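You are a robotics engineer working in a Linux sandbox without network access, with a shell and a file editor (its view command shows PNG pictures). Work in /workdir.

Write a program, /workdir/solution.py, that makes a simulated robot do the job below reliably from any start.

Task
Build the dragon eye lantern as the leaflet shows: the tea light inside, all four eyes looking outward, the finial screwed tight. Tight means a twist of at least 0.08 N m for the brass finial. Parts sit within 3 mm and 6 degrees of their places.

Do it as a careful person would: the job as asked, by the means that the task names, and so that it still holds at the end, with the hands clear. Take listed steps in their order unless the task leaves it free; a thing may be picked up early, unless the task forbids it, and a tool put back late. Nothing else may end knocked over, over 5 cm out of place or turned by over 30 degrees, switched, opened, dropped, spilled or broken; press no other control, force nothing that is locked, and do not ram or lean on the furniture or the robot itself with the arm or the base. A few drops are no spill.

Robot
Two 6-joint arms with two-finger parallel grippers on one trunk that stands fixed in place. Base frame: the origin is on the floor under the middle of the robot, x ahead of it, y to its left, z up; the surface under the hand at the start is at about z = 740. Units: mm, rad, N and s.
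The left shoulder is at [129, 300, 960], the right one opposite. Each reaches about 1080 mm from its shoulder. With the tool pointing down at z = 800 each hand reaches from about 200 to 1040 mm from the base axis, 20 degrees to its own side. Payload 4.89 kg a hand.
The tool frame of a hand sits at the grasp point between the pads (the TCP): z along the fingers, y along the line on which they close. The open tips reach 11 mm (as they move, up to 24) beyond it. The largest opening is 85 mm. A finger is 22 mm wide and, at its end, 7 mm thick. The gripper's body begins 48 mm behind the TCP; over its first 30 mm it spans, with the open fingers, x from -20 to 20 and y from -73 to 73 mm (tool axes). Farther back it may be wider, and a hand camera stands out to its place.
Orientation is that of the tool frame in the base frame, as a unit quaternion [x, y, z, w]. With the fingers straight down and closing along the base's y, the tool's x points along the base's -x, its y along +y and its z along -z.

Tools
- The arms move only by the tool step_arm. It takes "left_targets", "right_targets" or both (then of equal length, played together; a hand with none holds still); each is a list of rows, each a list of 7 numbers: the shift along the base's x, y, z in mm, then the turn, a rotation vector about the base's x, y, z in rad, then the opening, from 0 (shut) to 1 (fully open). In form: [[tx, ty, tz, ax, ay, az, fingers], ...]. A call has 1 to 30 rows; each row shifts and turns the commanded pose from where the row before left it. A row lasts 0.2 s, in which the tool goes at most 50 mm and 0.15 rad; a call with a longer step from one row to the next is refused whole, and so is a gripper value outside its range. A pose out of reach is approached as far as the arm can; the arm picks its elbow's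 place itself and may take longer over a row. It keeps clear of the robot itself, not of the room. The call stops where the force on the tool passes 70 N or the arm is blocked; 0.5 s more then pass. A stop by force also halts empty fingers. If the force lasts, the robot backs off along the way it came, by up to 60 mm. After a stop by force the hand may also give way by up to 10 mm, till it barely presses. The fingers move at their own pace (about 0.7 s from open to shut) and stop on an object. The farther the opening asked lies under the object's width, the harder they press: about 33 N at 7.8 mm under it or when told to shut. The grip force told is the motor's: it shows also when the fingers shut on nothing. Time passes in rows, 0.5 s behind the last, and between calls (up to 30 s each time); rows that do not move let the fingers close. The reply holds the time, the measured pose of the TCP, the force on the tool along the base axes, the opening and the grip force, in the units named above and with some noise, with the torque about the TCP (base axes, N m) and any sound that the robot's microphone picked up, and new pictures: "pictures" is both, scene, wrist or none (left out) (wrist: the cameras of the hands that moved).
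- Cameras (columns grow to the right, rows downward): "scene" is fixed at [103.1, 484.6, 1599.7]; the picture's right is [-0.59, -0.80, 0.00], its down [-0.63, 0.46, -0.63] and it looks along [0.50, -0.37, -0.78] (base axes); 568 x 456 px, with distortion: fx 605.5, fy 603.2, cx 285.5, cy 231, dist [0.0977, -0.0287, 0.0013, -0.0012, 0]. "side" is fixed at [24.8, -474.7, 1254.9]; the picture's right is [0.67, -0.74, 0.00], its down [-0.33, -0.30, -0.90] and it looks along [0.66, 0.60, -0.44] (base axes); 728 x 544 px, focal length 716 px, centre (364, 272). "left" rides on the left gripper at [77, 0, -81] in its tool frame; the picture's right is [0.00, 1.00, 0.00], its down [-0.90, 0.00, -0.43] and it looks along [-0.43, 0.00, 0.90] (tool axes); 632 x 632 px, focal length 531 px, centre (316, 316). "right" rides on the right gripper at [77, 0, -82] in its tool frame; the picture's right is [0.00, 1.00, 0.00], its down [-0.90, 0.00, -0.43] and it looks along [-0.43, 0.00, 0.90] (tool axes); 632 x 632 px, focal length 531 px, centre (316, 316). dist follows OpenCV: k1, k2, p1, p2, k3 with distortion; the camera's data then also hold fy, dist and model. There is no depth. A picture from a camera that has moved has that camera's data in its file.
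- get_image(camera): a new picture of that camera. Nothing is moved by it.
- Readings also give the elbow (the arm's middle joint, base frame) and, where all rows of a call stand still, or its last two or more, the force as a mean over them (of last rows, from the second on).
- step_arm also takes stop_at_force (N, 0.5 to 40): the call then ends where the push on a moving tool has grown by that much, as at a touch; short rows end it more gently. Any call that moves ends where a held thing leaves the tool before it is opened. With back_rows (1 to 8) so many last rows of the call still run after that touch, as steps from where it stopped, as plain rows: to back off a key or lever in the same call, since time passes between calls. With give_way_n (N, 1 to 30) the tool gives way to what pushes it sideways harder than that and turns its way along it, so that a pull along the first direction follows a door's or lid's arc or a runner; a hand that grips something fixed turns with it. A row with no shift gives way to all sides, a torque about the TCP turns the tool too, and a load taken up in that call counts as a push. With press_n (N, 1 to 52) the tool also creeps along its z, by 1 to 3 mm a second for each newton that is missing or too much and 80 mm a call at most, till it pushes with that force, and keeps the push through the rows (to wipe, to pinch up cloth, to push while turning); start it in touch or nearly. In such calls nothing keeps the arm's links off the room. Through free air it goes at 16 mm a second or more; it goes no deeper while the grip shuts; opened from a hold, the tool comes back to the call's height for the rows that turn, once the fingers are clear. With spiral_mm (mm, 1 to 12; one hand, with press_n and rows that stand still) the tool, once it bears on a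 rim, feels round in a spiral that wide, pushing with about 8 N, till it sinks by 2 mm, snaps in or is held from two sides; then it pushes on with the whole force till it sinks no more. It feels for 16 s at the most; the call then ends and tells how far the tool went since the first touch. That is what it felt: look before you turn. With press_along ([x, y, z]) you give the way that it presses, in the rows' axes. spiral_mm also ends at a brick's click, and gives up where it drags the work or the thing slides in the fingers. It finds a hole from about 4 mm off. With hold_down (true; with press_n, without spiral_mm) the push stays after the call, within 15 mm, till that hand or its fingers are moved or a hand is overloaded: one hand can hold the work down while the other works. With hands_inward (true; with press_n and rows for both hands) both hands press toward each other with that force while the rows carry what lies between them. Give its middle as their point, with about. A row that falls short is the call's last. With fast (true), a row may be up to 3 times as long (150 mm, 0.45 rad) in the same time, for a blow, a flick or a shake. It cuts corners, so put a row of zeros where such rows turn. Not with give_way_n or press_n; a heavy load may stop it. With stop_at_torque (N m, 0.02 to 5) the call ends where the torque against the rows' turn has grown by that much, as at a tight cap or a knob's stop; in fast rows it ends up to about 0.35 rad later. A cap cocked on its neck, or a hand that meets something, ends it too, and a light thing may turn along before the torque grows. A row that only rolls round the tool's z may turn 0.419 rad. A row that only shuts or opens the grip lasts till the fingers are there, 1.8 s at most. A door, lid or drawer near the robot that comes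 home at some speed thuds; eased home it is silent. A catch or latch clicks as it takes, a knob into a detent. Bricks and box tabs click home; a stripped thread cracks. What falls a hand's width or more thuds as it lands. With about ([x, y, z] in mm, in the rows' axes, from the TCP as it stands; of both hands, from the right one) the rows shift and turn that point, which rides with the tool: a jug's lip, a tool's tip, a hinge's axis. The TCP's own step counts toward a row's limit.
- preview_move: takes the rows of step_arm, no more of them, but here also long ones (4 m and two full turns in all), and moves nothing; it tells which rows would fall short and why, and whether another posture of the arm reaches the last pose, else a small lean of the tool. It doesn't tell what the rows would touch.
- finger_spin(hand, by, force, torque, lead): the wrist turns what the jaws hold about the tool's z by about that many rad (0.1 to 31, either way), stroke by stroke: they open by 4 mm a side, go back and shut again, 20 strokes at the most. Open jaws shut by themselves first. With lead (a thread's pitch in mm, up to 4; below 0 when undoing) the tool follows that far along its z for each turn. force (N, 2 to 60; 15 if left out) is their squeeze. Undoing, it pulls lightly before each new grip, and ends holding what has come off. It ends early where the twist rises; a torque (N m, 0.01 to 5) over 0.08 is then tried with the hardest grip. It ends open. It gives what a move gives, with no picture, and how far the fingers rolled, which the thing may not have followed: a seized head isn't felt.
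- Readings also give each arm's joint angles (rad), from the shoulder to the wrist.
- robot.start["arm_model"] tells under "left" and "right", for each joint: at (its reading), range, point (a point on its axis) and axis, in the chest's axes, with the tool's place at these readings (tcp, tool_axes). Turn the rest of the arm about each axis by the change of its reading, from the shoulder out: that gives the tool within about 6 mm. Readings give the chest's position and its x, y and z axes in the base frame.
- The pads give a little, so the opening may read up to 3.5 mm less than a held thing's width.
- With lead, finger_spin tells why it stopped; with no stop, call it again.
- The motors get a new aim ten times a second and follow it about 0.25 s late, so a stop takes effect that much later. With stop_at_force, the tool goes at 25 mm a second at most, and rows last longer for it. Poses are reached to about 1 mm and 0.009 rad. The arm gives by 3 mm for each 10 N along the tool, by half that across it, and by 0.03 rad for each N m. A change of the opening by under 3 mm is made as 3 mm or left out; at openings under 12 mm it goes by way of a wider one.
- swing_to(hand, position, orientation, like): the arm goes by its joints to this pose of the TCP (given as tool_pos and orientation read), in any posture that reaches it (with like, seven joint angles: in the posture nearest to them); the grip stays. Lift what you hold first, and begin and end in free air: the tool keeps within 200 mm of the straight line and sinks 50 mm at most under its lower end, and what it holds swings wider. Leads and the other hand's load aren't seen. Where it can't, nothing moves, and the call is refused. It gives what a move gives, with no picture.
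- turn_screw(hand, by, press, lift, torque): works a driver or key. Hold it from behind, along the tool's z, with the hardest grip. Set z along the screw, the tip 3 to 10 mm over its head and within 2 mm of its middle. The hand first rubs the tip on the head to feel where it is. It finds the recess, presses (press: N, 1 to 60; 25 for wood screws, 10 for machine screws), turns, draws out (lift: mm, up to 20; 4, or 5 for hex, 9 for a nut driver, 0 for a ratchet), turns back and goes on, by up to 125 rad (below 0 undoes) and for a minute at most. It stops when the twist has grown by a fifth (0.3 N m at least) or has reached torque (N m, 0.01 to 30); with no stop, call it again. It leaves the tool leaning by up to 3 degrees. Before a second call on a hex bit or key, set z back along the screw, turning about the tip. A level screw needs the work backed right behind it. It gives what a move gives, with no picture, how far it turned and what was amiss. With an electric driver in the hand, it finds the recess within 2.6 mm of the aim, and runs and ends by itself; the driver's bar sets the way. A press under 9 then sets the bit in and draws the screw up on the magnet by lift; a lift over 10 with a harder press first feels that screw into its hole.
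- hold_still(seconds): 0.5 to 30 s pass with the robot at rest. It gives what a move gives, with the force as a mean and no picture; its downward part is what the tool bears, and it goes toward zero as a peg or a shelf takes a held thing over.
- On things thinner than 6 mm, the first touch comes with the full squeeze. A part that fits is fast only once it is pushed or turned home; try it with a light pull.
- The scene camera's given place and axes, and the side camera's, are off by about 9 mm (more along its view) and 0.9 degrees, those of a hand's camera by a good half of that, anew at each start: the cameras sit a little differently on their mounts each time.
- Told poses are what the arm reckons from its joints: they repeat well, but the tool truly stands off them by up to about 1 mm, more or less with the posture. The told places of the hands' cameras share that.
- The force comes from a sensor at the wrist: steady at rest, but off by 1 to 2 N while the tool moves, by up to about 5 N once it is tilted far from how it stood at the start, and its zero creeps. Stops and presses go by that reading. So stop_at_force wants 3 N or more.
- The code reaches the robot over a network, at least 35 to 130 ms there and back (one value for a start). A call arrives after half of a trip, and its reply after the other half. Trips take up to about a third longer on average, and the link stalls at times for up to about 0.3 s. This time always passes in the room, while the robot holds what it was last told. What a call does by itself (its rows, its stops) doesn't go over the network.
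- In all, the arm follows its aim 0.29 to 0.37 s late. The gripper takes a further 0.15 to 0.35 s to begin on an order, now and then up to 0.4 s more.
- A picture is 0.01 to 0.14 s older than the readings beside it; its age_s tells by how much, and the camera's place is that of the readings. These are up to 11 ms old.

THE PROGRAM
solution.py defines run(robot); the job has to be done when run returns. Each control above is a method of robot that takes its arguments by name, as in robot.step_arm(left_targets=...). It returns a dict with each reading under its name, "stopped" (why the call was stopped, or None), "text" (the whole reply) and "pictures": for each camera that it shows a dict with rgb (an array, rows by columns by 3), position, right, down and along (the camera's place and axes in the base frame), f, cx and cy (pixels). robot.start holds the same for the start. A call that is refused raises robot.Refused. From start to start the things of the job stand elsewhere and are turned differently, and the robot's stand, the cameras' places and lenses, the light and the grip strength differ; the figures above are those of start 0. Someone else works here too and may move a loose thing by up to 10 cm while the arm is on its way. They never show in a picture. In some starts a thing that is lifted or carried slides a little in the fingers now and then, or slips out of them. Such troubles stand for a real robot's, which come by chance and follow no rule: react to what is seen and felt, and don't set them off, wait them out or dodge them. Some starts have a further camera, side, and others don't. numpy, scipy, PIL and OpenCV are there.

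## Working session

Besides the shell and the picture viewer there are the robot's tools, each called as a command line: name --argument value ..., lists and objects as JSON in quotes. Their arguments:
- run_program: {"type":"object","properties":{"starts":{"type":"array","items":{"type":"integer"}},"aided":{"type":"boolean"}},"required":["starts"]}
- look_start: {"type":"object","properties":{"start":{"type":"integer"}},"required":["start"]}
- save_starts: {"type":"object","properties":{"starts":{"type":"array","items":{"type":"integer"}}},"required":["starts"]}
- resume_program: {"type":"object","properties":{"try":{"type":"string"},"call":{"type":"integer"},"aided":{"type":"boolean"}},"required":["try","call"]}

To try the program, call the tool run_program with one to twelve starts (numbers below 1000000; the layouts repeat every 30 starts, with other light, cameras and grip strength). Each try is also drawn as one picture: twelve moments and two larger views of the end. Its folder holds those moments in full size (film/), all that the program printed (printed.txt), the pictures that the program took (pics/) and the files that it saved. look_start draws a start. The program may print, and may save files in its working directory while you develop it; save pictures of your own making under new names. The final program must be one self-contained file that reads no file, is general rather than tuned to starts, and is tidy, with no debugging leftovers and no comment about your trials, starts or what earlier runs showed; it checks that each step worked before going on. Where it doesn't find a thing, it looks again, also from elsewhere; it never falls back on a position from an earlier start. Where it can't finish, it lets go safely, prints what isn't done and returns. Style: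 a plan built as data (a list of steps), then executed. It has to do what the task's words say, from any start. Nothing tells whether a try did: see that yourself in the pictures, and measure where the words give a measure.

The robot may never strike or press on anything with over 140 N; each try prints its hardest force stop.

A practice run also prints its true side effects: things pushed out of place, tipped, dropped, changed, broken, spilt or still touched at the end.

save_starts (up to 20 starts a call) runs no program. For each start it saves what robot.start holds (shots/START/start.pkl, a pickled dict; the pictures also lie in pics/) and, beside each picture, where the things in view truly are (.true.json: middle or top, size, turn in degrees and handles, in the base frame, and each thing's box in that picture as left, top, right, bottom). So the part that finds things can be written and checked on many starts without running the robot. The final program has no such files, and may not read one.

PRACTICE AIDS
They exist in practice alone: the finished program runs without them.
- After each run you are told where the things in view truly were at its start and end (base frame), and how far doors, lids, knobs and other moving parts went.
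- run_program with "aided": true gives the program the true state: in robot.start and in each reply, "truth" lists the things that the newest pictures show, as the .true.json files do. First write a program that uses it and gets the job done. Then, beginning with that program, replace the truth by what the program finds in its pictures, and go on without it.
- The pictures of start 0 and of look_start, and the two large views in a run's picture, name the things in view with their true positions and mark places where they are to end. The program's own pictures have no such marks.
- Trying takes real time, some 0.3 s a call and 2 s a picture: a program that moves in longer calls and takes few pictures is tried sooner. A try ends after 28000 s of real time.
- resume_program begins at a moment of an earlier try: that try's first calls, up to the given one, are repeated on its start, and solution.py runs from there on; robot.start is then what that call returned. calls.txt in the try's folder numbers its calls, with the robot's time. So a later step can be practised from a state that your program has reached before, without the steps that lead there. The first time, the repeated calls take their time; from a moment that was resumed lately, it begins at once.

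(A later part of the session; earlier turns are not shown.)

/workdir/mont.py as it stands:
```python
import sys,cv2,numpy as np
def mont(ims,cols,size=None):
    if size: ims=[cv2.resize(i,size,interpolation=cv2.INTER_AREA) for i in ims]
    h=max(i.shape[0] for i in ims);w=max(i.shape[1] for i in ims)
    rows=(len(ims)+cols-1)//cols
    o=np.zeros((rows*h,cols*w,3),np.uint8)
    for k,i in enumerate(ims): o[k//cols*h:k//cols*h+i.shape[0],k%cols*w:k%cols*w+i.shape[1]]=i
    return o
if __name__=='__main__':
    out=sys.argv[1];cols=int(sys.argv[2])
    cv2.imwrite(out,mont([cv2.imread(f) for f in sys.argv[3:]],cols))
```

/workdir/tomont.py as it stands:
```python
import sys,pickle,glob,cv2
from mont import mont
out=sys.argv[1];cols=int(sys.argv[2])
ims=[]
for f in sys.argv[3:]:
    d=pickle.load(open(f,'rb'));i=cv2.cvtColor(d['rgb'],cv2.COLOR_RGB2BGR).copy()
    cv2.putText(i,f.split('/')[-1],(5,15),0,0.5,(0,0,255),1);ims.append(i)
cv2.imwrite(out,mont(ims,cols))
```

```bash
cd /workdir && sed "s/\['stops so far[^]]*\]//; s/gf=[0-9.]* stop=None//" runs/007_start0/printed.txt | cut -c1-200 | grep -v "^  down\|^  open" | head -230
```

```text
[653.73 230.29 739.84] rot [  -0.     -0.   -179.58] 0.90186507 [ 1.68 -2.98  3.33] rot [-0.64  0.04 -0.27]
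light pre [ 467.76 -156.85  740.  ] rot [ 0.  0. -5.] 0.87622434
  shut t=31.1 p=[ 467.7 -156.7  775.5] F=[0.4 0.3 0.7] M=[-0.04  0.06  0.  ] w=36.8  []
  lift t=32.9 p=[ 467.5 -156.8  795.4] F=[ 0.3 -0.2 -0.3] M=[0.03 0.04 0.  ] w=36.8  []
  up t=34.6 p=[ 467.9 -156.9  965.5] F=[ 0.4 -0.1 -0.4] M=[0.02 0.06 0.  ] w=36.8  []
light held change [ 0.61 -0.05 -0.28] rot [ 0.01 -0.11  0.  ] 0.19426128
lantern [653.26 229.95 739.66] rot [0.   0.   0.43] 0.943434 890
  aligned t=39.5 p=[653.8 230.1 806.7] F=[0.5 0.1 0.4] M=[-0.02  0.08  0.01] w=36.8  []
   off [-0.06  0.09 20.32 -0.   -0.    0.  ]
  in16 dz=16.3 t=41.8 p=[653.9 230.  802.7] F=[0.1 0.  0.8] M=[0.   0.01 0.01] w=36.8  []
  in14 dz=14.1 t=43.8 p=[654.1 229.9 800.5] F=[0.  0.2 0.6] M=[-0.03  0.    0.01] w=36.8  []
  in12 dz=12.1 t=45.8 p=[654.2 230.  798.5] F=[0.3 0.4 0.5] M=[-0.06  0.05  0.02] w=36.8  []
  in10 dz=10.2 t=47.7 p=[654.  229.9 796.6] F=[0.  0.5 0.6] M=[-0.08  0.02  0.03] w=36.8  []
  in8 dz=8.2 t=49.7 p=[654.  229.8 794.6] F=[0.4 0.4 0.5] M=[-0.06  0.05  0.02] w=36.8  []
  in6 dz=5.9 t=51.7 p=[654.1 229.8 792.3] F=[ 0.5 -0.2  0.3] M=[0.04 0.06 0.01] w=36.8  []
  in4 dz=5.3 t=53.6 p=[654.  229.8 791.7] F=[-0.6 -0.1  3.2] M=[ 0.03 -0.05  0.02] w=36.8  []
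  in0 dz=5.3 t=55.9 p=[654.  229.8 791.7] F=[-0.1  0.   1. ] M=[ 0.03 -0.02  0.02] w=36.8  []
placed [0.38 0.   0.73] rot [0.19 0.01 0.01] 0.8560092
post pre [456.9   60.92 752.  ] rot [0.   0.   5.11] 0.7646078
  shut t=70.2 p=[457.   61.  848.7] F=[0.5 0.3 0.3] M=[-0.04  0.08  0.01] w=16.1  []
  lift t=72.0 p=[456.9  61.2 869.2] F=[ 0.7  0.  -0.7] M=[ 0.    0.11 -0.01] w=16.1  []
  up t=73.4 p=[456.6  60.8 964.4] F=[ 0.1  0.3 -0.6] M=[-0.03  0.02  0.01] w=16.1  []
post held change [-0.21 -0.25 -0.03] rot [ 0.09  0.38 -0.02] 0.89218134
lantern [653.76 229.72 739.61] rot [0.   0.   0.41] 0.7763657 1047
  aligned t=77.6 p=[695.5 272.  869.3] F=[ 0.2  0.3 -0.1] M=[-0.04  0.03  0.01] w=16.1  []
   off [ 0.25 -0.27 19.72  0.   -0.   -0.  ]
  in16 dz=15.2 t=79.7 p=[695.5 272.  864.8] F=[0.2 0.4 0. ] M=[-0.05  0.02  0.01] w=16.1  []
  in14 dz=13.2 t=81.4 p=[695.6 272.1 862.8] F=[0.2 0.2 0.4] M=[-0.01  0.03  0.01] w=16.1  []
  in12 dz=11.3 t=83.2 p=[695.2 272.1 860.9] F=[ 0.   0.1 -0.3] M=[0.   0.11 0.  ] w=16.1  []
  in10 dz=9.0 t=84.9 p=[695.6 272.  858.6] F=[ 0.4  0.1 -0.3] M=[-0.01  0.11  0.01] w=16.1  []
  in8 dz=8.0 t=86.7 p=[695.3 272.3 857.6] F=[0.2 0.2 0.2] M=[-0.02  0.08  0.01] w=16.1  []
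  in6 dz=6.1 t=88.5 p=[695.1 271.9 855.7] F=[ 0.6 -0.1 -0.3] M=[0.02 0.09 0.02] w=16.1  []
  in4 dz=4.0 t=90.2 p=[695.1 272.1 853.6] F=[ 0.2 -0.1 -0.1] M=[0.01 0.03 0.02] w=16.1  []
  in0 dz=-0.6 t=92.2 p=[695.1 271.9 849. ] F=[0.7 0.2 0.2] M=[-0.02  0.09  0.01] w=16.1  []
  in-2 dz=-0.9 t=94.0 p=[695.2 271.9 848.7] F=[0.2 0.2 4.2] M=[-0.01  0.16  0.  ] w=16.1  []
  in-4 dz=-0.9 t=95.7 p=[695.3 271.9 848.7] F=[-1.4  0.7  9. ] M=[-0.05  0.2  -0.01] w=16.1  []
placed [-0.04  0.58 -0.12] rot [-0.   -0.1   0.01] 0.84829587
post pre [504.55  65.18 752.  ] rot [0.   0.   5.07] 0.7481365
  shut t=109.7 p=[504.5  64.7 850. ] F=[0.4 0.3 0.7] M=[-0.03  0.06  0.01] w=16.1  []
  lift t=111.5 p=[504.7  64.8 869.9] F=[ 0.5  0.2 -0.8] M=[-0.02  0.09 -0.01] w=16.1  []
  up t=113.0 p=[504.1  64.9 965.3] F=[ 0.5 -0.2 -0.9] M=[0.02 0.07 0.  ] w=16.1  []
post held change [ 0.02 -0.13  0.55] rot [-0.06 -0.3  -0.01] 0.7612138
lantern [653.66 230.08 739.64] rot [0.   0.   0.44] 0.9149529 1310
  aligned t=116.8 p=[696.2 188.4 870.4] F=[0.2 0.2 0. ] M=[-0.03  0.04  0.  ] w=16.1  []
   off [ 0.2  -0.13 20.21 -0.    0.   -0.  ]
  in16 dz=16.8 t=119.0 p=[696.3 188.4 867. ] F=[ 0.8 -0.1  0.1] M=[0.02 0.11 0.  ] w=16.1  []
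  in14 dz=14.9 t=121.0 p=[696.4 188.2 865.1] F=[0.7 0.3 0.2] M=[-0.03  0.11  0.01] w=16.1  []
  in12 dz=12.0 t=123.0 p=[695.8 188.4 862.2] F=[-0.3 -0.2 -0.1] M=[0.05 0.11 0.  ] w=16.1  []
  in10 dz=10.0 t=124.9 p=[695.9 188.2 860.2] F=[ 0.2 -0.2  0. ] M=[0.05 0.09 0.01] w=16.1  []
  in8 dz=8.9 t=126.9 p=[695.8 188.3 859.1] F=[0.  0.1 0.1] M=[0.   0.02 0.02] w=16.1  []
  in6 dz=6.5 t=128.9 p=[695.8 188.2 856.7] F=[ 0.7 -0.3 -0.4] M=[0.07 0.12 0.01] w=16.1  []
  in4 dz=4.4 t=130.8 p=[695.8 188.4 854.6] F=[ 0.1 -0.3 -0.2] M=[0.04 0.01 0.01] w=16.1  []
  in0 dz=0.9 t=133.0 p=[695.7 188.3 851.1] F=[ 0.1  0.1 -0.1] M=[-0.02  0.04  0.01] w=16.1  []
  in-2 dz=-0.1 t=134.8 p=[695.5 188.2 850.1] F=[0.2 0.  2.5] M=[0.01 0.06 0.  ] w=16.1  []
  in-4 dz=-0.1 t=136.5 p=[695.5 188.1 850.1] F=[-0.7  0.   7.3] M=[0.07 0.12 0.  ] w=16.1  []
placed [-0.13 -0.27 -0.11] rot [-0.01 -0.25  0.05] 0.8278496
post pre [552.47  69.77 752.  ] rot [0.   0.   5.04] 0.7592275
  shut t=150.1 p=[552.5  69.3 850. ] F=[0.  0.  0.4] M=[-0.01  0.01  0.01] w=16.1  []
  lift t=151.9 p=[552.5  69.7 869.6] F=[ 0.3  0.1 -1. ] M=[ 0.    0.05 -0.01] w=16.1  []
  up t=153.4 p=[552.2  69.9 965.2] F=[ 0.4 -0.1 -0.7] M=[0.02 0.07 0.  ] w=16.1  []
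post held change [ 0.55 -0.12 -0.01] rot [-0.02  0.42 -0.01] 0.70836323
lantern [653.81 229.73 739.68] rot [0.   0.   0.36] 0.79028577 848
  aligned t=157.0 p=[612.3 271.4 869.8] F=[-0.1 -0.1  0.1] M=[0.02 0.   0.02] w=16.1  []
   off [ 0.21 -0.18 20.13  0.    0.01  0.01]
  in16 dz=16.6 t=159.2 p=[612.3 271.3 866.3] F=[ 0.2  0.6 -0.1] M=[-0.09  0.04  0.01] w=16.1  []
  in14 dz=15.4 t=161.0 p=[611.9 271.4 865.1] F=[-0.9  0.5  2.9] M=[-0.05  0.16  0.02] w=16.1  []
  in12 dz=14.9 t=162.8 p=[611.8 271.4 864.6] F=[-0.7  1.   7. ] M=[-0.09  0.23  0.02] w=16.1  []
  in10 dz=14.8 t=164.5 p=[611.8 271.5 864.5] F=[-2.3  1.2 11.4] M=[-0.05  0.21  0.02] w=16.1  []
  in8 dz=14.6 t=166.3 p=[611.8 271.6 864.3] F=[-2.6  1.3 13.7] M=[-0.06  0.3   0.02] w=16.1  []
  in6 dz=6.1 t=168.1 p=[612.1 271.6 855.8] F=[ 0.   1.1 -0.4] M=[-0.05  0.12  0.03] w=16.1  []
  in4 dz=4.2 t=169.8 p=[611.8 271.9 853.9] F=[ 0.   0.6 -0.3] M=[-0.02  0.06  0.01] w=16.1  []
  in0 dz=1.6 t=171.8 p=[612.  271.5 851.3] F=[-0.8  0.2  3.6] M=[0.02 0.09 0.02] w=16.1  []
  in-2 dz=1.6 t=173.6 p=[612.  271.5 851.3] F=[-1.4  0.   7. ] M=[0.06 0.17 0.03] w=16.1  []
  in-4 dz=1.6 t=175.3 p=[612.1 271.5 851.3] F=[-2.8  0.6 11.6] M=[0.01 0.18 0.03] w=16.1  []
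placed [ 0.01  0.18 -0.01] rot [-0.05  0.2   0.04] 0.8186521
post pre [600.01  74.14 752.  ] rot [0.   0.   5.12] 0.6923176
  shut t=189.2 p=[600.2  73.8 849.6] F=[0.2 0.2 0.4] M=[-0.06  0.03  0.02] w=16.1  []
  lift t=190.9 p=[599.9  73.7 869.4] F=[ 0.6  0.4 -1. ] M=[-0.05  0.1   0.  ] w=16.1  []
  up t=192.4 p=[600.3  73.9 965.1] F=[ 0.4  0.1 -0.5] M=[-0.01  0.06  0.  ] w=16.1  []
post held change [-0.01 -0.13  0.1 ] rot [-0.06 -0.17 -0.01] 0.8173089
lantern [654.   230.14 739.68] rot [0.   0.   0.51] 0.8108758 1115
  aligned t=195.6 p=[612.3 187.6 869.8] F=[ 0.1  0.4 -0.2] M=[-0.06  0.02  0.01] w=16.1  []
   off [-0.07 -0.3  20.02 -0.   -0.   -0.  ]
  in16 dz=15.8 t=197.9 p=[612.2 187.8 865.6] F=[0.5 0.1 0. ] M=[-0.01  0.08  0.01] w=16.1  []
  in14 dz=14.6 t=199.8 p=[612.1 187.5 864.4] F=[ 0.3  0.6 -0.2] M=[-0.08  0.05  0.02] w=16.1  []
  in12 dz=13.1 t=201.8 p=[612.  187.7 862.9] F=[-0.8  0.2  1.9] M=[-0.03  0.07  0.01] w=16.1  []
  in10 dz=9.9 t=203.8 p=[611.9 188.1 859.7] F=[-0.4 -0.1 -0.8] M=[0.02 0.14 0.01] w=16.1  []
  in8 dz=8.3 t=205.7 p=[612.2 188.3 858.1] F=[-2.  -0.6  0.4] M=[-0.09  0.19 -0.01] w=16.1  []
  in6 dz=6.2 t=207.7 p=[611.9 188.2 856. ] F=[-1.1  0.  -0.3] M=[-0.01  0.04  0.01] w=16.1  []
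  in4 dz=4.3 t=209.7 p=[612.5 187.6 854.1] F=[-2.4  0.7  1. ] M=[0.01 0.15 0.  ] w=16.1  []
  in0 dz=0.0 t=211.9 p=[611.9 187.8 849.8] F=[-0.4  0.6 -0.3] M=[-0.05  0.03  0.01] w=16.1  []
  in-2 dz=-0.4 t=213.7 p=[611.9 187.8 849.4] F=[-1.   0.7  4.5] M=[-0.02  0.09  0.02] w=16.1  []
  in-4 dz=-0.4 t=215.4 p=[612.  187.8 849.4] F=[-2.1  0.7  9.8] M=[-0.01  0.19  0.  ] w=16.1  []
placed [-0.11  0.07 -0.06] rot [-0.04 -0.07  0.04] 0.8783892
pane pre [535.04 386.29 752.  ] rot [  2.54  -2.4  -87.24] 0.89032304
  shut t=230.2 p=[530.2 386.1 840.1] F=[2.  0.2 0.7] M=[-0.01 -0.07  0.  ] w=3.8  []
  lift t=232.0 p=[530.  386.  859.8] F=[ 0.5  0.2 -1.3] M=[-0.04  0.07  0.01] w=3.8  []
  up t=233.5 p=[529.7 385.7 965. ] F=[ 0.3 -0.1 -1.1] M=[0.04 0.05 0.  ] w=3.8  []
pane held change [ 0.31 -0.37  0.33] rot [-0.08  0.12 -0.09] 0.87687695
lantern [653.9  230.06 739.7 ] rot [0.   0.   0.48] 0.9025066 1120
  aligned t=238.1 p=[654.3 188.1 944. ] F=[ 0.4  0.2 -1.1] M=[-0.02  0.06  0.01] w=3.8  []
   off [-0.25 -0.33 87.97 -0.   -0.    0.  ]
  in84 dz=84.5 t=240.1 p=[654.4 187.9 940.5] F=[ 0.3  0.7 -0.4] M=[-0.08  0.05  0.03] w=3.8  []
  in82 dz=82.1 t=241.9 p=[654.4 187.8 938.1] F=[ 0.1  0.3 -0.6] M=[-0.04  0.01  0.02] w=3.8  []
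  in80 dz=79.9 t=243.7 p=[654.5 188.  935.9] F=[ 0.4  0.  -0.4] M=[0.   0.07 0.02] w=3.8  []
  in78 dz=77.6 t=245.4 p=[654.5 187.9 933.6] F=[ 0.1  0.4 -0.2] M=[-0.04  0.04  0.02] w=3.8  []
  in76 dz=76.5 t=247.2 p=[654.4 188.  932.5] F=[ 0.4  0.  -0.5] M=[0.01 0.07 0.02] w=3.8  []
  in74 dz=74.2 t=248.9 p=[654.5 188.  930.2] F=[ 0.3 -0.2 -0.4] M=[0.03 0.06 0.01] w=3.8  []
  in72 dz=72.1 t=250.7 p=[654.6 188.  928.1] F=[ 0.4  0.  -0.4] M=[0.   0.06 0.01] w=3.8  []
  in60 dz=59.6 t=253.5 p=[654.1 188.5 915.6] F=[ 0.8  0.2 -0.3] M=[-0.02  0.12  0.02] w=3.8  []
  in48 dz=47.9 t=256.2 p=[654.4 188.4 903.9] F=[ 0.6 -0.2 -0.3] M=[0.05 0.08 0.02] w=3.8  []
  in36 dz=36.2 t=259.0 p=[654.4 188.4 892.2] F=[ 0.4  0.2 -0.4] M=[-0.02  0.07  0.02] w=3.8  []
  in24 dz=24.6 t=261.8 p=[654.8 188.2 880.6] F=[ 0.4 -0.1 -0.6] M=[0.03 0.07 0.01] w=3.8  []
  in12 dz=12.0 t=264.5 p=[654.6 188.3 868. ] F=[ 0.3  0.  -0.3] M=[0.02 0.06 0.01] w=3.8  []
  in0 dz=0.2 t=267.3 p=[654.2 188.1 856.2] F=[ 0.7 -0.1  0.2] M=[0.03 0.1  0.02] w=3.8  []
  in-2 dz=0.2 t=269.1 p=[654.3 188.  856.2] F=[0.5 0.3 4.3] M=[-0.01  0.22  0.02] w=3.8  []
  in-4 dz=0.2 t=271.1 p=[654.3 187.9 856.2] F=[0.7 0.2 0.4] M=[0.01 0.14 0.01] w=3.8  []
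placed [0.11 0.54 0.11] rot [0.24 0.15 0.53] 0.7787373
pane pre [584.65 387.74 751.98] rot [  2.58  -2.51 -85.44] 0.44871292
  shut t=285.8 p=[580.  387.5 840. ] F=[1.7 0.6 0.2] M=[-0.07  0.04 -0.03] w=3.8  []
  lift t=287.6 p=[579.6 387.4 859.3] F=[ 0.6  0.6 -1.2] M=[-0.08  0.08  0.  ] w=3.8  []
  up t=289.0 p=[579.3 387.8 965.4] F=[ 0.3  0.1 -1.2] M=[-0.01  0.06  0.01] w=3.8  []
pane held change [-0.31 -0.34 -0.  ] rot [ 0.06  0.02 -0.06] 0.8798703
lantern [653.7  230.12 739.67] rot [0.   0.   0.57] 0.74801075 1187
  aligned t=293.0 p=[635.7 315.  964.7] F=[ 0.2  0.1 -0.4] M=[-0.01  0.04  0.01] w=3.8  []
   off [-60.34  84.15 109.03  -0.01   0.    -1.61]
  in84 dz=106.2 t=297.1 p=[639.2 322.1 961.9] F=[ 0.3  0.  -0.8] M=[0.01 0.05 0.01] w=3.8  []
  in82 dz=104.0 t=298.8 p=[639.1 322.1 959.7] F=[0.7 0.3 0. ] M=[-0.01  0.12  0.01] w=3.8  []
  in80 dz=102.9 t=300.6 p=[639.2 321.9 958.6] F=[ 0.6  0.2 -0.2] M=[-0.01  0.09  0.01] w=3.8  []
  in78 dz=100.7 t=302.4 p=[639.1 322.  956.4] F=[ 0.3  0.1 -0.5] M=[-0.01  0.05  0.01] w=3.8  []
  in76 dz=98.6 t=304.1 p=[639.1 322.  954.3] F=[ 0.7  0.  -0.3] M=[0.01 0.1  0.02] w=3.8  []
  in74 dz=96.3 t=305.9 p=[639.2 321.9 952. ] F=[ 0.4  0.3 -0.5] M=[-0.02  0.06  0.02] w=3.8  []
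  in72 dz=93.9 t=307.7 p=[638.4 322.8 949.6] F=[0.7 0.4 0.1] M=[-0.04  0.1   0.02] w=3.8  []
  in60 dz=81.9 t=310.4 p=[638.9 322.4 937.6] F=[ 0.1  0.5 -0.2] M=[-0.07  0.03  0.02] w=3.8  []
  in48 dz=69.9 t=313.2 p=[638.9 322.3 925.6] F=[ 0.7  0.4 -0.5] M=[-0.04  0.1   0.01] w=3.8  []
  in36 dz=58.5 t=316.0 p=[638.7 322.2 914.2] F=[ 0.8  0.2 -0.4] M=[-0.02  0.13  0.02] w=3.8  []
  in24 dz=46.4 t=318.7 p=[638.5 322.1 902.1] F=[ 0.5 -0.3 -0.2] M=[0.06 0.09 0.  ] w=3.8  []
  in12 dz=34.4 t=321.5 p=[638.6 322.5 890.1] F=[ 0.4 -0.1 -0.5] M=[0.04 0.07 0.01] w=3.8  []
  in0 dz=22.2 t=324.3 p=[638.8 322.4 877.9] F=[ 0.3  0.5 -0.4] M=[-0.06  0.06  0.01] w=3.8  []
  in-2 dz=20.1 t=326.0 p=[638.8 322.4 875.8] F=[0.6 0.2 0. ] M=[-0.02  0.09  0.01] w=3.8  []
  in-4 dz=18.1 t=327.8 p=[638.9 322.2 873.8] F=[ 0.2  0.1 -0.2] M=[0.   0.03 0.01] w=3.8  []
placed [-0.02 -0.33 -0.04] rot [ 0.62 -0.01 -0.08] 0.27360147
pane pre [634.94 389.36 752.  ] rot [  2.62  -2.49 -86.73] 0.38600895
  shut t=349.8 p=[629.7 388.8 841.3] F=[-0.8  0.3  5.3] M=[ 0.09  0.11 -0.05] w=28.7  []
  lift t=351.2 p=[628.8 388.6 858.9] F=[ 0.  -0.1 -0.2] M=[ 0.02  0.01 -0.01] w=0.0 gf=26.7 stop=stopped in row 4 (left hand): the held thing left the tool; the commanded pose is now the measured one 
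  up t=352.7 p=[628.3 388.5 965.6] F=[ 0.6  0.2 -0.8] M=[-0.02  0.09  0.  ] w=0.0  []
pane held change [0.08 0.07 0.13] rot [-0.01 -0.05  0.02] 0.1655983
lantern [654.13 230.44 739.65] rot [0.   0.   0.51] 0.6529941 1111
  aligned t=357.4 p=[654.8 273.  943.8] F=[ 0.5 -0.4  0.4] M=[0.07 0.08 0.01] w=0.0  []
   off [ 0.96  0.63 88.02 -0.    0.01  0.  ]
  in84 dz=83.6 t=359.7 p=[654.2 272.  939.4] F=[0.4 0.3 0. ] M=[-0.02  0.06  0.01] w=0.0  []
  in82 dz=81.7 t=361.7 p=[654.2 272.4 937.5] F=[ 0.7 -0.1  0.2] M=[0.03 0.1  0.01] w=0.0  []
  in80 dz=79.4 t=363.4 p=[654.3 272.  935.2] F=[0.8 0.5 0.3] M=[-0.05  0.12  0.02] w=0.0  []
  in78 dz=77.6 t=365.2 p=[654.2 272.1 933.4] F=[0.  0.4 0.1] M=[-0.04  0.01  0.02] w=0.0  []
  in76 dz=75.5 t=367.0 p=[654.2 272.2 931.3] F=[0.4 0.2 0.5] M=[-0.01  0.06  0.02] w=0.0  []
  in74 dz=73.3 t=368.7 p=[654.4 272.3 929.1] F=[ 0.3  0.  -0.1] M=[0.03 0.05 0.01] w=0.0  []
  in72 dz=71.6 t=370.5 p=[654.3 272.2 927.4] F=[0.4 0.2 0.3] M=[-0.02  0.05  0.01] w=0.0  []
  in60 dz=59.6 t=373.2 p=[654.2 272.2 915.4] F=[ 0.5 -0.1  0.2] M=[0.03 0.07 0.02] w=0.0  []
  in48 dz=47.6 t=376.0 p=[654.1 272.3 903.4] F=[0.5 0.3 0.4] M=[-0.04  0.07  0.02] w=0.0  []
  in36 dz=35.3 t=378.8 p=[654.4 272.4 891.1] F=[ 0.3  0.1 -0.1] M=[-0.01  0.05  0.02] w=0.0  []
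  in24 dz=23.5 t=381.5 p=[654.5 272.2 879.3] F=[ 0.6  0.  -0.1] M=[0.01 0.08 0.01] w=0.0  []
  in12 dz=11.2 t=384.3 p=[654.3 272.3 867. ] F=[0.3 0.2 0. ] M=[-0.01  0.06  0.02] w=0.0  []
  in0 dz=-0.2 t=387.1 p=[654.2 272.9 855.6] F=[ 0.2 -0.1  0.5] M=[0.02 0.02 0.01] w=0.0  []
  in-2 dz=-2.1 t=388.8 p=[654.2 272.9 853.7] F=[0.3 0.3 0.4] M=[-0.05  0.05  0.02] w=0.0  []
  in-4 dz=-4.0 t=390.6 p=[654.3 272.8 851.8] F=[ 0.6 -0.1  0.1] M=[0.03 0.08 0.02] w=0.0  []
placed [-0.12 -0.05  0.04] rot [-0.21 -0.27  0.39] 0.28101566
pane pre [685.03 392.86 752.01] rot [  2.62  -2.4  -88.88] 0.26137644
  shut t=405.4 p=[680.4 392.3 839.6] F=[ 0.2 -0.1  0.2] M=[0.03 0.03 0.04] w=3.8  []
  lift t=407.1 p=[680.2 392.  859.3] F=[ 0.6  0.1 -0.9] M=[0.01 0.09 0.  ] w=3.8  []
  up t=408.6 p=[680.4 392.5 964.8] F=[-0.3  0.1 -1.2] M=[ 0.   -0.04  0.01] w=3.8  []
pane held change [ 1.62 -0.34 -0.03] rot [-0.06  0.11 -0.12] 0.95645916
lantern [654.3  230.52 739.63] rot [0.   0.   0.41] 0.5851883 1101
  aligned t=411.9 p=[612.6 228.2 943.6] F=[ 0.1 -0.1  0.1] M=[0.02 0.02 0.01] w=3.8  []
   off [-0.05 -0.4  87.99  0.    0.   -0.  ]
  in84 dz=84.0 t=414.0 p=[613.  228.1 939.6] F=[-0.2  0.1  0. ] M=[ 0.   -0.02  0.02] w=3.8  []
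  in82 dz=83.8 t=415.8 p=[613.3 228.2 939.4] F=[0.1 0.3 4.2] M=[0.13 0.02 0.02] w=3.8  []
  in80 dz=83.6 t=417.5 p=[613.8 228.4 939.2] F=[-0.1  0.3  6.3] M=[0.22 0.02 0.02] w=3.8  []
  in78 dz=82.0 t=419.3 p=[613.6 228.6 937.6] F=[-0.2  0.4  8.1] M=[0.26 0.06 0.02] w=3.8  []
  in76 dz=80.3 t=421.1 p=[613.2 227.9 935.9] F=[ 0.  -0.8  9. ] M=[0.24 0.05 0.03] w=3.8  []
  in74 dz=78.1 t=422.8 p=[613.6 227.8 933.7] F=[ 0.2 -1.4  8.7] M=[0.3  0.08 0.03] w=3.8  []
  in72 dz=76.4 t=424.6 p=[613.1 227.9 932. ] F=[ 0.7 -2.5  9.6] M=[0.22 0.12 0.03] w=3.8  []
  in60 dz=64.9 t=427.4 p=[613.2 227.6 920.5] F=[-0.6 -3.4 11.7] M=[ 0.46 -0.04  0.03] w=3.8  []
  in48 dz=55.4 t=430.1 p=[614. 227. 911.] F=[-0.1 -4.8 15.5] M=[0.34 0.08 0.03] w=3.8  []
  in36 dz=55.9 t=432.5 p=[613.9 227.2 911.5] F=[ 0.5 -3.7  6.2] M=[ 0.17  0.03 -0.01] w=3.8  []
placed [ 0.   -0.12  0.01] rot [ 0.23  0.   -0.12] 0.09361688
roof pre [ 607.14 -146.49  740.  ] rot [  0.     0.   -38.84] 0.850866
  shut t=449.2 p=[ 607.  -146.4  801. ] F=[0.2 0.2 0.3] M=[-0.1   0.01  0.  ] w=24.1  
  lift t=451.0 p=[ 606.7 -146.2  821.3] F=[ 0.3  0.2 -1.9] M=[-0.02  0.06  0.  ] w=24.1  
  up t=452.6 p=[ 606.8 -146.4  965.4] F=[ 0.1 -0.6 -1.8] M=[0.08 0.01 0.  ] w=24.1  
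roof held change [ 0.02 -0.12  0.91] rot [ 0.07  0.83 -0.  ] 0.1722775
lantern [653.99 230.87 739.63] rot [0.  0.  0.3] 0.1892706 678
  aligned t=457.6 p=[654.2 231.  917.6] F=[ 1.8  0.2 -1.4] M=[ 0.    0.   -0.04] w=23.4  
   off [ 0.2   0.02 12.06 -0.   -0.   -0.  ]
  in8 dz=8.2 t=459.9 p=[654.8 231.  913.7] F=[ 0.8  0.2 -1.2] M=[-0.01 -0.02 -0.01] w=23.4  
  in6 dz=5.7 t=461.7 p=[655.1 230.9 911.2] F=[ 1.5 -0.2 -1.4] M=[ 0.03  0.07 -0.01] w=23.4  
  in4 dz=4.8 t=463.4 p=[655.  231.1 910.3] F=[ 1.2 -0.1  0.8] M=[ 0.15  0.03 -0.02] w=23.4  
  in2 dz=4.1 t=465.2 p=[654.9 231.1 909.6] F=[1.7 0.4 4.2] M=[ 0.26  0.06 -0.06] w=24.1  
  in0 dz=4.0 t=467.0 p=[655.6 231.1 909.5] F=[1.3 0.3 8.6] M=[ 0.22  0.11 -0.05] w=24.1  
  in-2 dz=3.9 t=468.7 p=[655.3 231.  909.4] F=[ 1.8  0.5 10.5] M=[ 0.17  0.13 -0.09] w=24.1  
  in0 dz=4.0 t=470.5 p=[655.  230.9 909.5] F=[1.7 0.2 8.6] M=[ 0.22  0.05 -0.08] w=24.1  
  in-2 dz=3.9 t=472.3 p=[655.8 230.6 909.4] F=[ 1.6  0.1 12.5] M=[ 0.21  0.1  -0.08] w=24.1  
  in-4 dz=3.8 t=474.0 p=[656.  230.5 909.3] F=[ 1.6  0.2 14.5] M=[ 0.2   0.05 -0.1 ] w=24.1  
placed [ 0.61  0.11 -0.12] rot [0.71 0.28 0.85] 0.423497
finial pre [511.33 210.19 740.  ] rot [ 0.  0. 28.] 0.825
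  shut t=489.5 p=[512.1 210.5 765.6] F=[ 0.4 -0.2  0.7] M=[0.05 0.06 0.02] w=26.2  
  lift t=491.3 p=[511.7 210.6 785.8] F=[ 0.7  0.2 -1.1] M=[-0.01  0.12  0.  ] w=26.2  
  up t=492.7 p=[511.7 211.2 964.6] F=[ 0.2  0.2 -0.6] M=[-0.01  0.01  0.01] w=0.0 gf=25.1 stop=stopped in row 5 (left hand): the held thing left the tool; the commanded pose is now the measured one ['
finial held change [-0.01  0.   -0.  ] rot [-0.   -0.01  0.  ] 0.13866171
lantern [654.53 230.6  739.63] rot [0.   0.   1.01] 0.3241981 663
  aligned t=496.5 p=[654.6 230.6 938.8] F=[0.  0.3 0.4] M=[-0.03  0.    0.02] w=0.0  
   off [ 0.09  0.01  6.17  0.   -0.    0.  ]
  in2 dz=4.5 t=499.0 p=[655.3 230.2 937.1] F=[0.  0.  1.1] M=[0.01 0.   0.01] w=0.0  
  spin t=501.3 p=[655.3 230.2 937.1] F=[ 0.1 -0.2  0.6] M=[0.04 0.   0.01] w=0.0 gf=25.1 stop=the jaws are shut, and hold nothing 
dict_keys(['stopped', 'text', 'time', 'left_tool_pos', 'left_orientation', 'left_wrist_force', 'left_mean force', 'left_moment', 'left_opening', 'left_gripper_force', 'left_joint angles', 'left_elbow'
```

View /workdir/runs/007_start0/film.png

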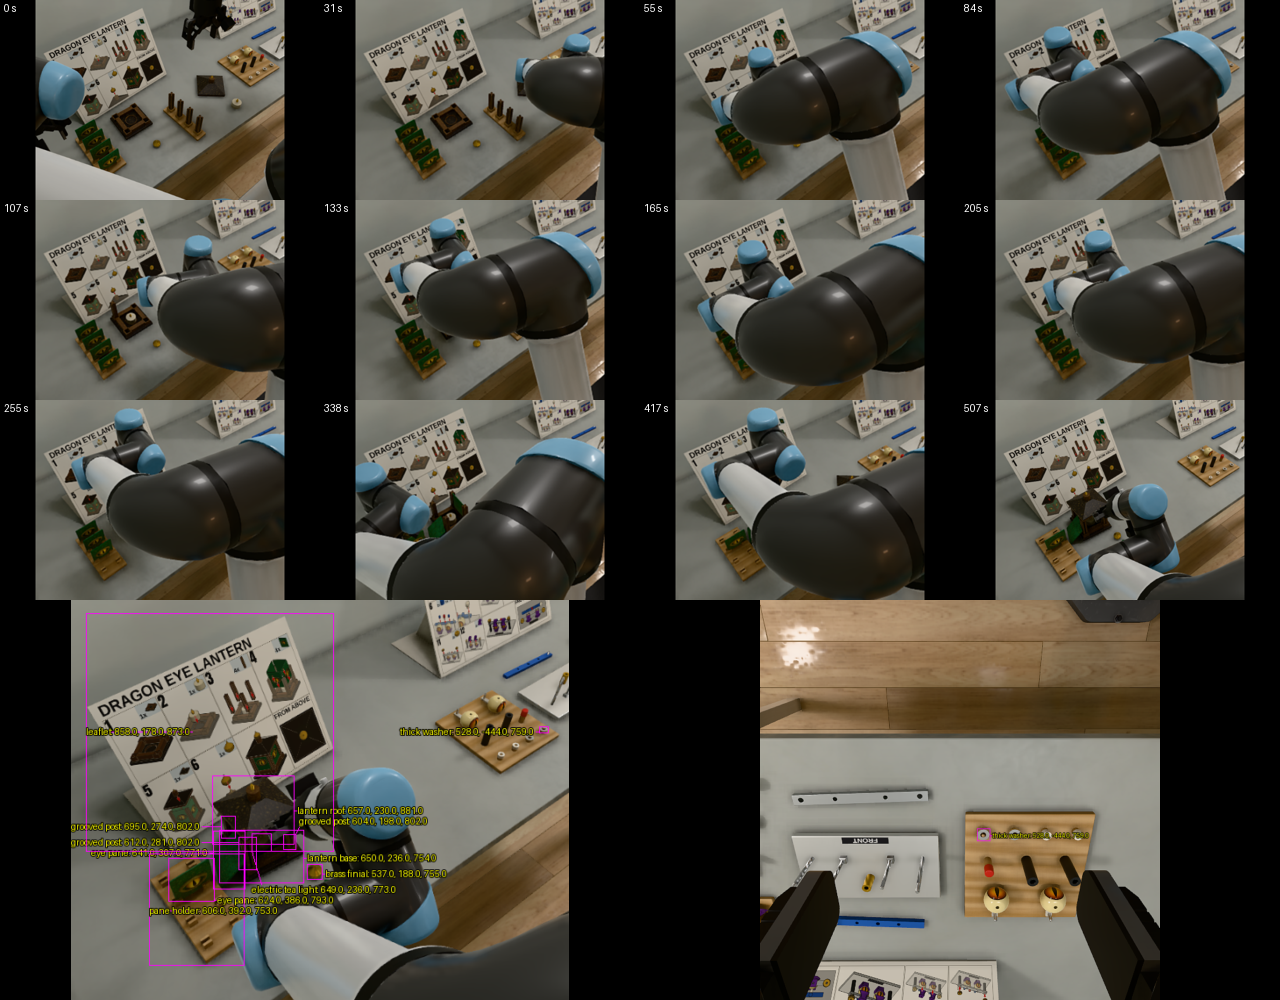

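```bash
cd /workdir && grep -n -i "stop\|short\|block" runs/007_start0/calls.txt | grep -v "stop_at_force" | cut -c1-330 | head -20; sed -n 255,275p runs/007_start0/calls.txt | cut -c1-250; ls runs/007_start0 | grep pkl | tr '\n' ' '; R=runs/007_start0; python tomont.py v/a.png 4 $R/v_006* $R/v_008* $R/v_010* $R/v_036* $R/v_038* $R/v_039* $R/v_040* $R/v_041* $R/v_042* $R/v_043* $R/v_044* $R/v_048*
```

```text
255 287.6 s step_arm
256 289.0 s step_arm
257 291.9 s step_arm
258 292.0 s get_image
259 293.0 s step_arm
260 293.1 s get_image
261 296.2 s step_arm
262 297.1 s step_arm
263 298.0 s step_arm
264 298.8 s step_arm
265 299.7 s step_arm
266 300.6 s step_arm
267 301.5 s step_arm
268 302.4 s step_arm
269 303.2 s step_arm
270 304.1 s step_arm
271 305.0 s step_arm
272 305.9 s step_arm
273 306.8 s step_arm
274 307.7 s step_arm
275 309.5 s step_arm
v_000_cal.pkl v_001_cal.pkl v_002_cal.pkl v_003_cal.pkl v_004_cal.pkl v_005_cal.pkl v_006_light_pre.pkl v_007_light_shut.pkl v_008_light_hover.pkl v_009_light_hover.pkl v_010_light_in.pkl v_011_light_done.pkl v_012_post_pre.pkl v_013_post_shut.pkl v_014_post_hover.pkl v_015_post_hover.pkl v_016_post_in.pkl v_017_post_done.pkl v_018_post_pre.pkl v_019_post_shut.pkl v_020_post_hover.pkl v_021_post_hover.pkl v_022_post_in.pkl v_023_post_done.pkl v_024_post_pre.pkl v_025_post_shut.pkl v_026_post_hover.pkl v_027_post_hover.pkl v_028_post_in.pkl v_029_post_done.pkl v_030_post_pre.pkl v_031_post_shut.pkl v_032_post_hover.pkl v_033_post_hover.pkl v_034_post_in.pkl v_035_post_done.pkl v_036_pane_pre.pkl v_037_pane_shut.pkl v_038_pane_hover.pkl v_039_pane_hover.pkl v_040_pane_in.pkl v_041_pane_done.pkl v_042_pane_pre.pkl v_043_pane_shut.pkl v_044_pane_hover.pkl v_045_pane_hover.pkl v_046_pane_in.pkl v_047_pane_done.pkl v_048_pane_pre.pkl v_049_pane_shut.pkl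 v_050_pane_hover.pkl v_051_pane_hover.pkl v_052_pane_in.pkl v_053_pane_done.pkl v_054_pane_pre.pkl v_055_pane_shut.pkl v_056_pane_hover.pkl v_057_pane_hover.pkl v_058_pane_in.pkl v_059_pane_done.pkl v_060_roof_pre.pkl v_061_roof_shut.pkl v_062_roof_hover.pkl v_063_roof_hover.pkl v_064_roof_in.pkl v_065_roof_done.pkl v_066_finial_pre.pkl v_067_finial_shut.pkl v_068_finial_hover.pkl v_069_finial_hover.pkl v_070_finial_in.pkl v_071_spin.pkl v_072_end.pkl v_073_end.pkl 
```

View /workdir/v/a.png

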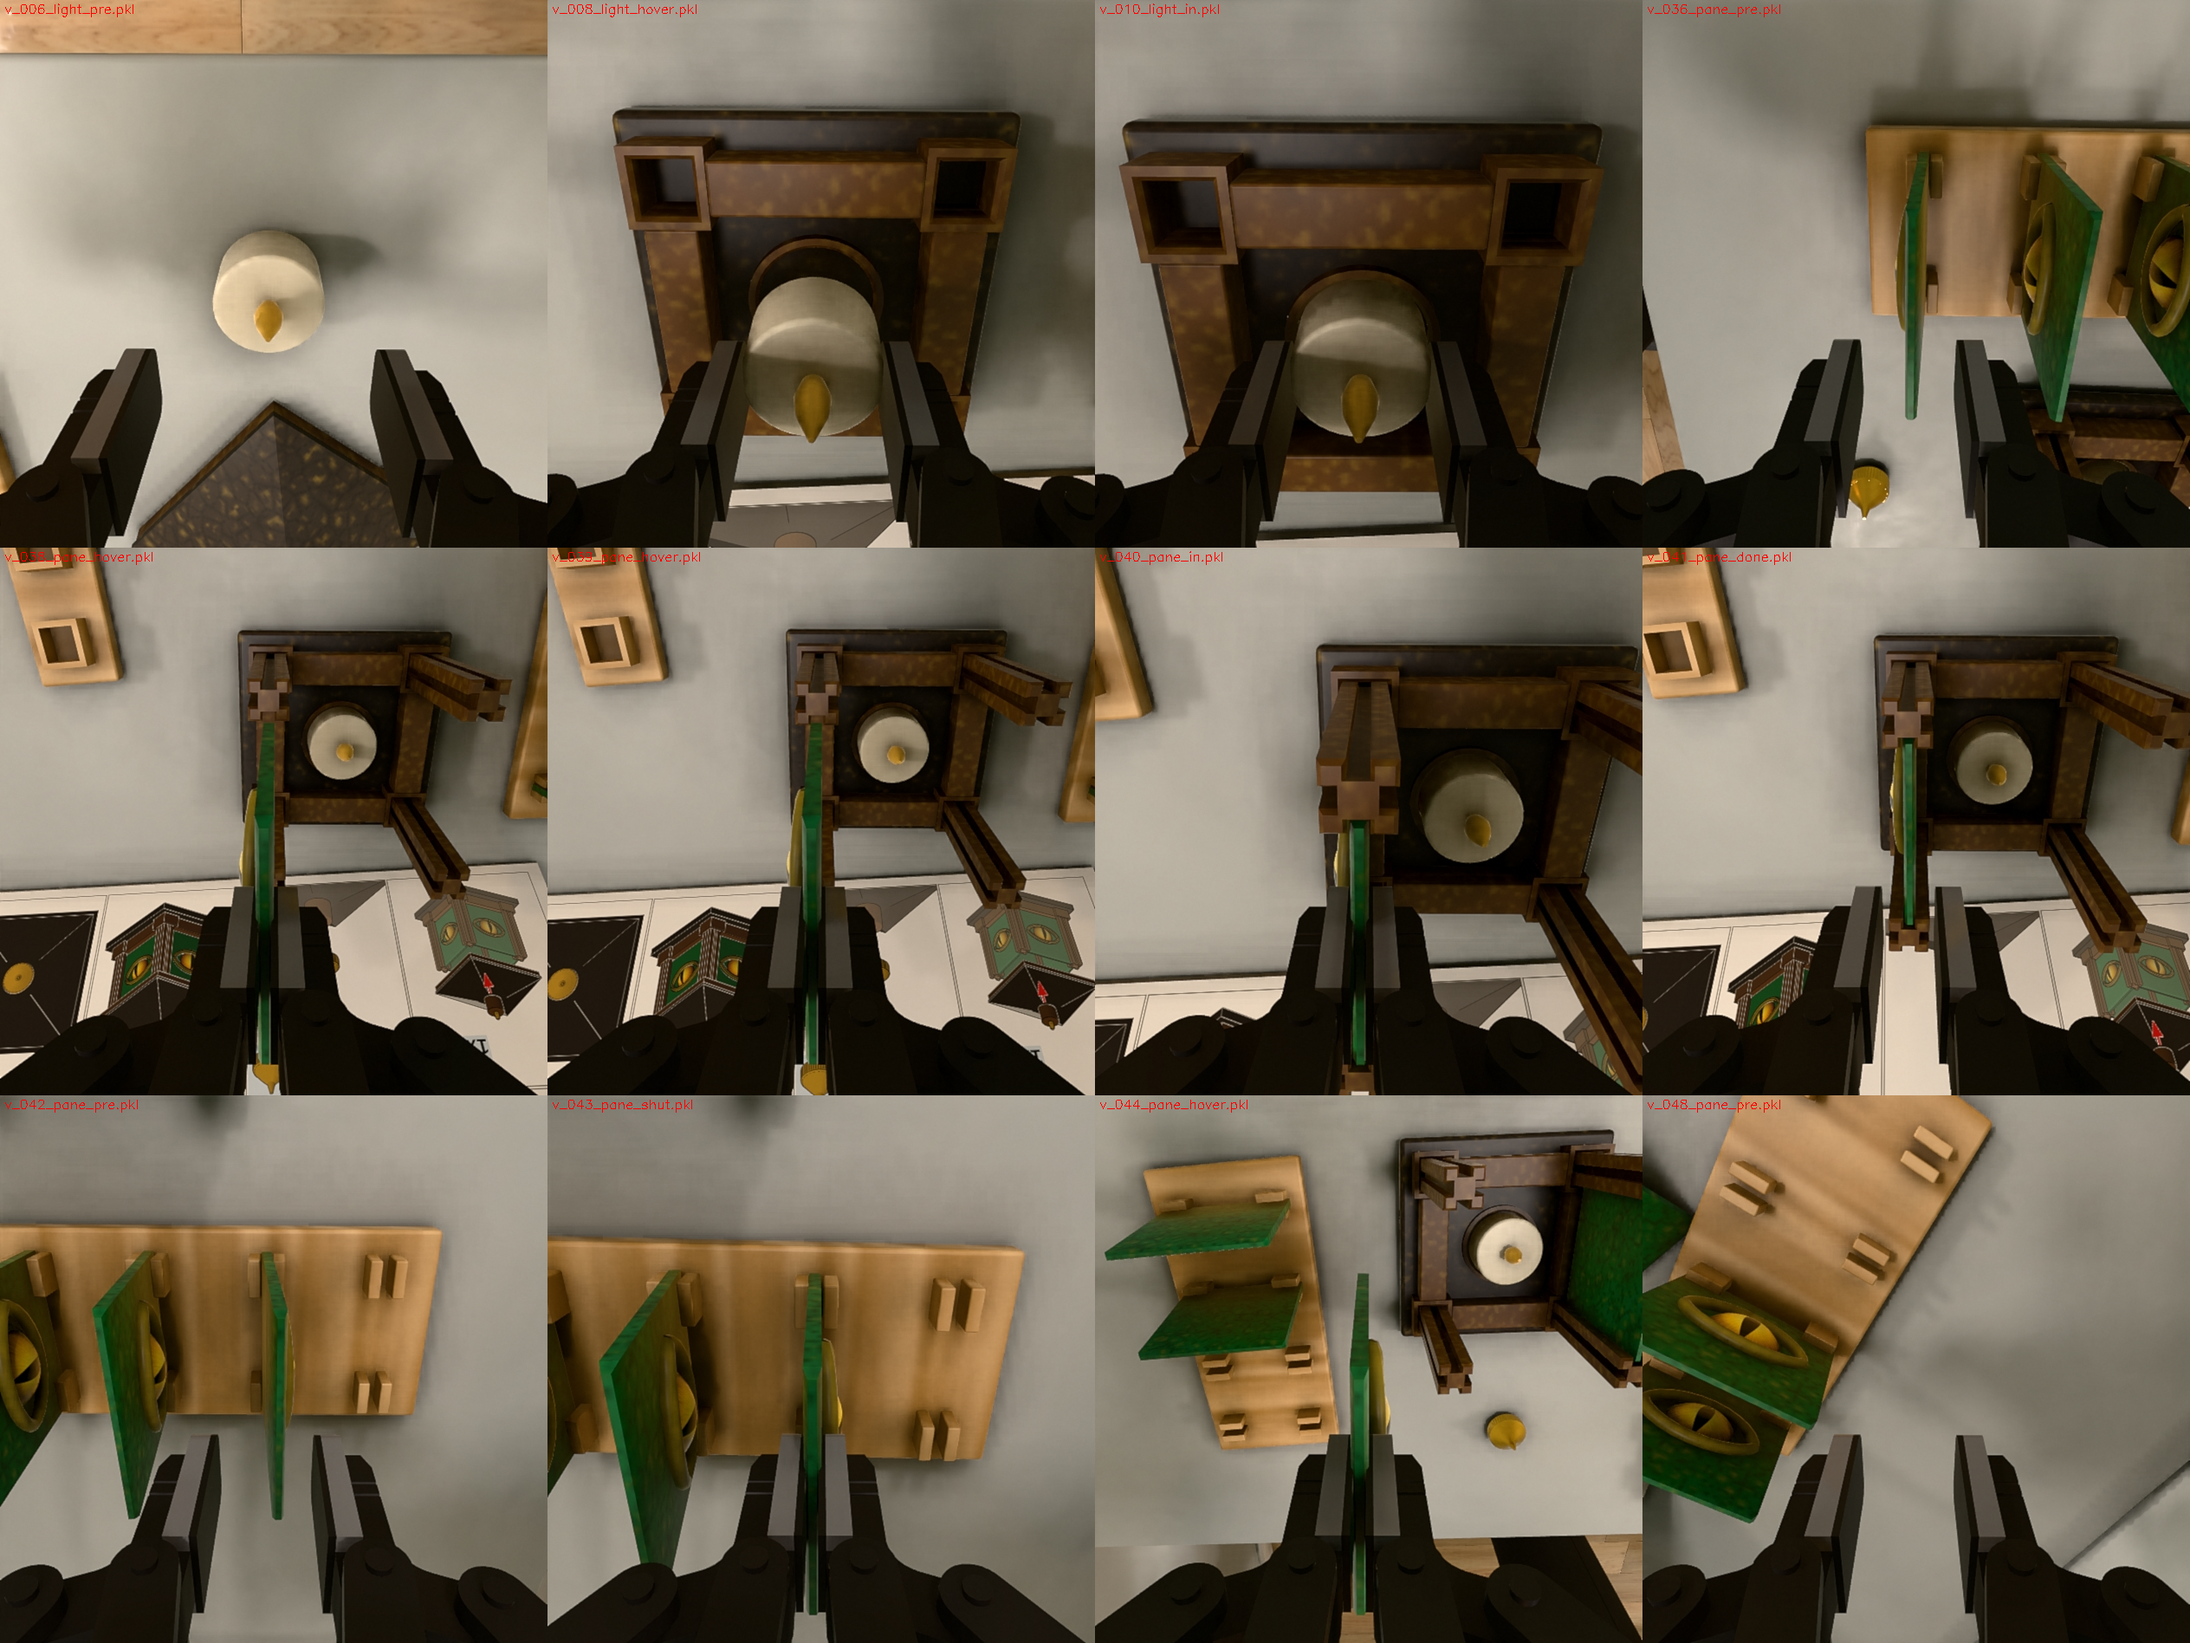

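```bash
cd /workdir && R=runs/007_start0; python tomont.py v/a.png 4 $R/v_007* $R/v_008* $R/v_055* $R/v_056* $R/v_057* $R/v_058* $R/v_062* $R/v_064* $R/v_065* $R/v_067* $R/v_068* $R/v_073*; grep -n "stop=stopped" $R/printed.txt | cut -c1-420
```

```text
160:  lift t=351.2 p=[628.8 388.6 858.9] F=[ 0.  -0.1 -0.2] M=[ 0.02  0.01 -0.01] w=0.0 gf=26.7 stop=stopped in row 4 (left hand): the held thing left the tool; the commanded pose is now the measured one ['stopped in row 4 (left hand): the held thing left the tool; the commanded pose is now the measured one']
228:  up t=492.7 p=[511.7 211.2 964.6] F=[ 0.2  0.2 -0.6] M=[-0.01  0.01  0.01] w=0.0 gf=25.1 stop=stopped in row 5 (left hand): the held thing left the tool; the commanded pose is now the measured one ['heard: thud', 'stops so far: 1, the hardest at 95 N', 'stopped in row 5 (left hand): the held thing left the tool; the commanded pose is now the measured one']
```

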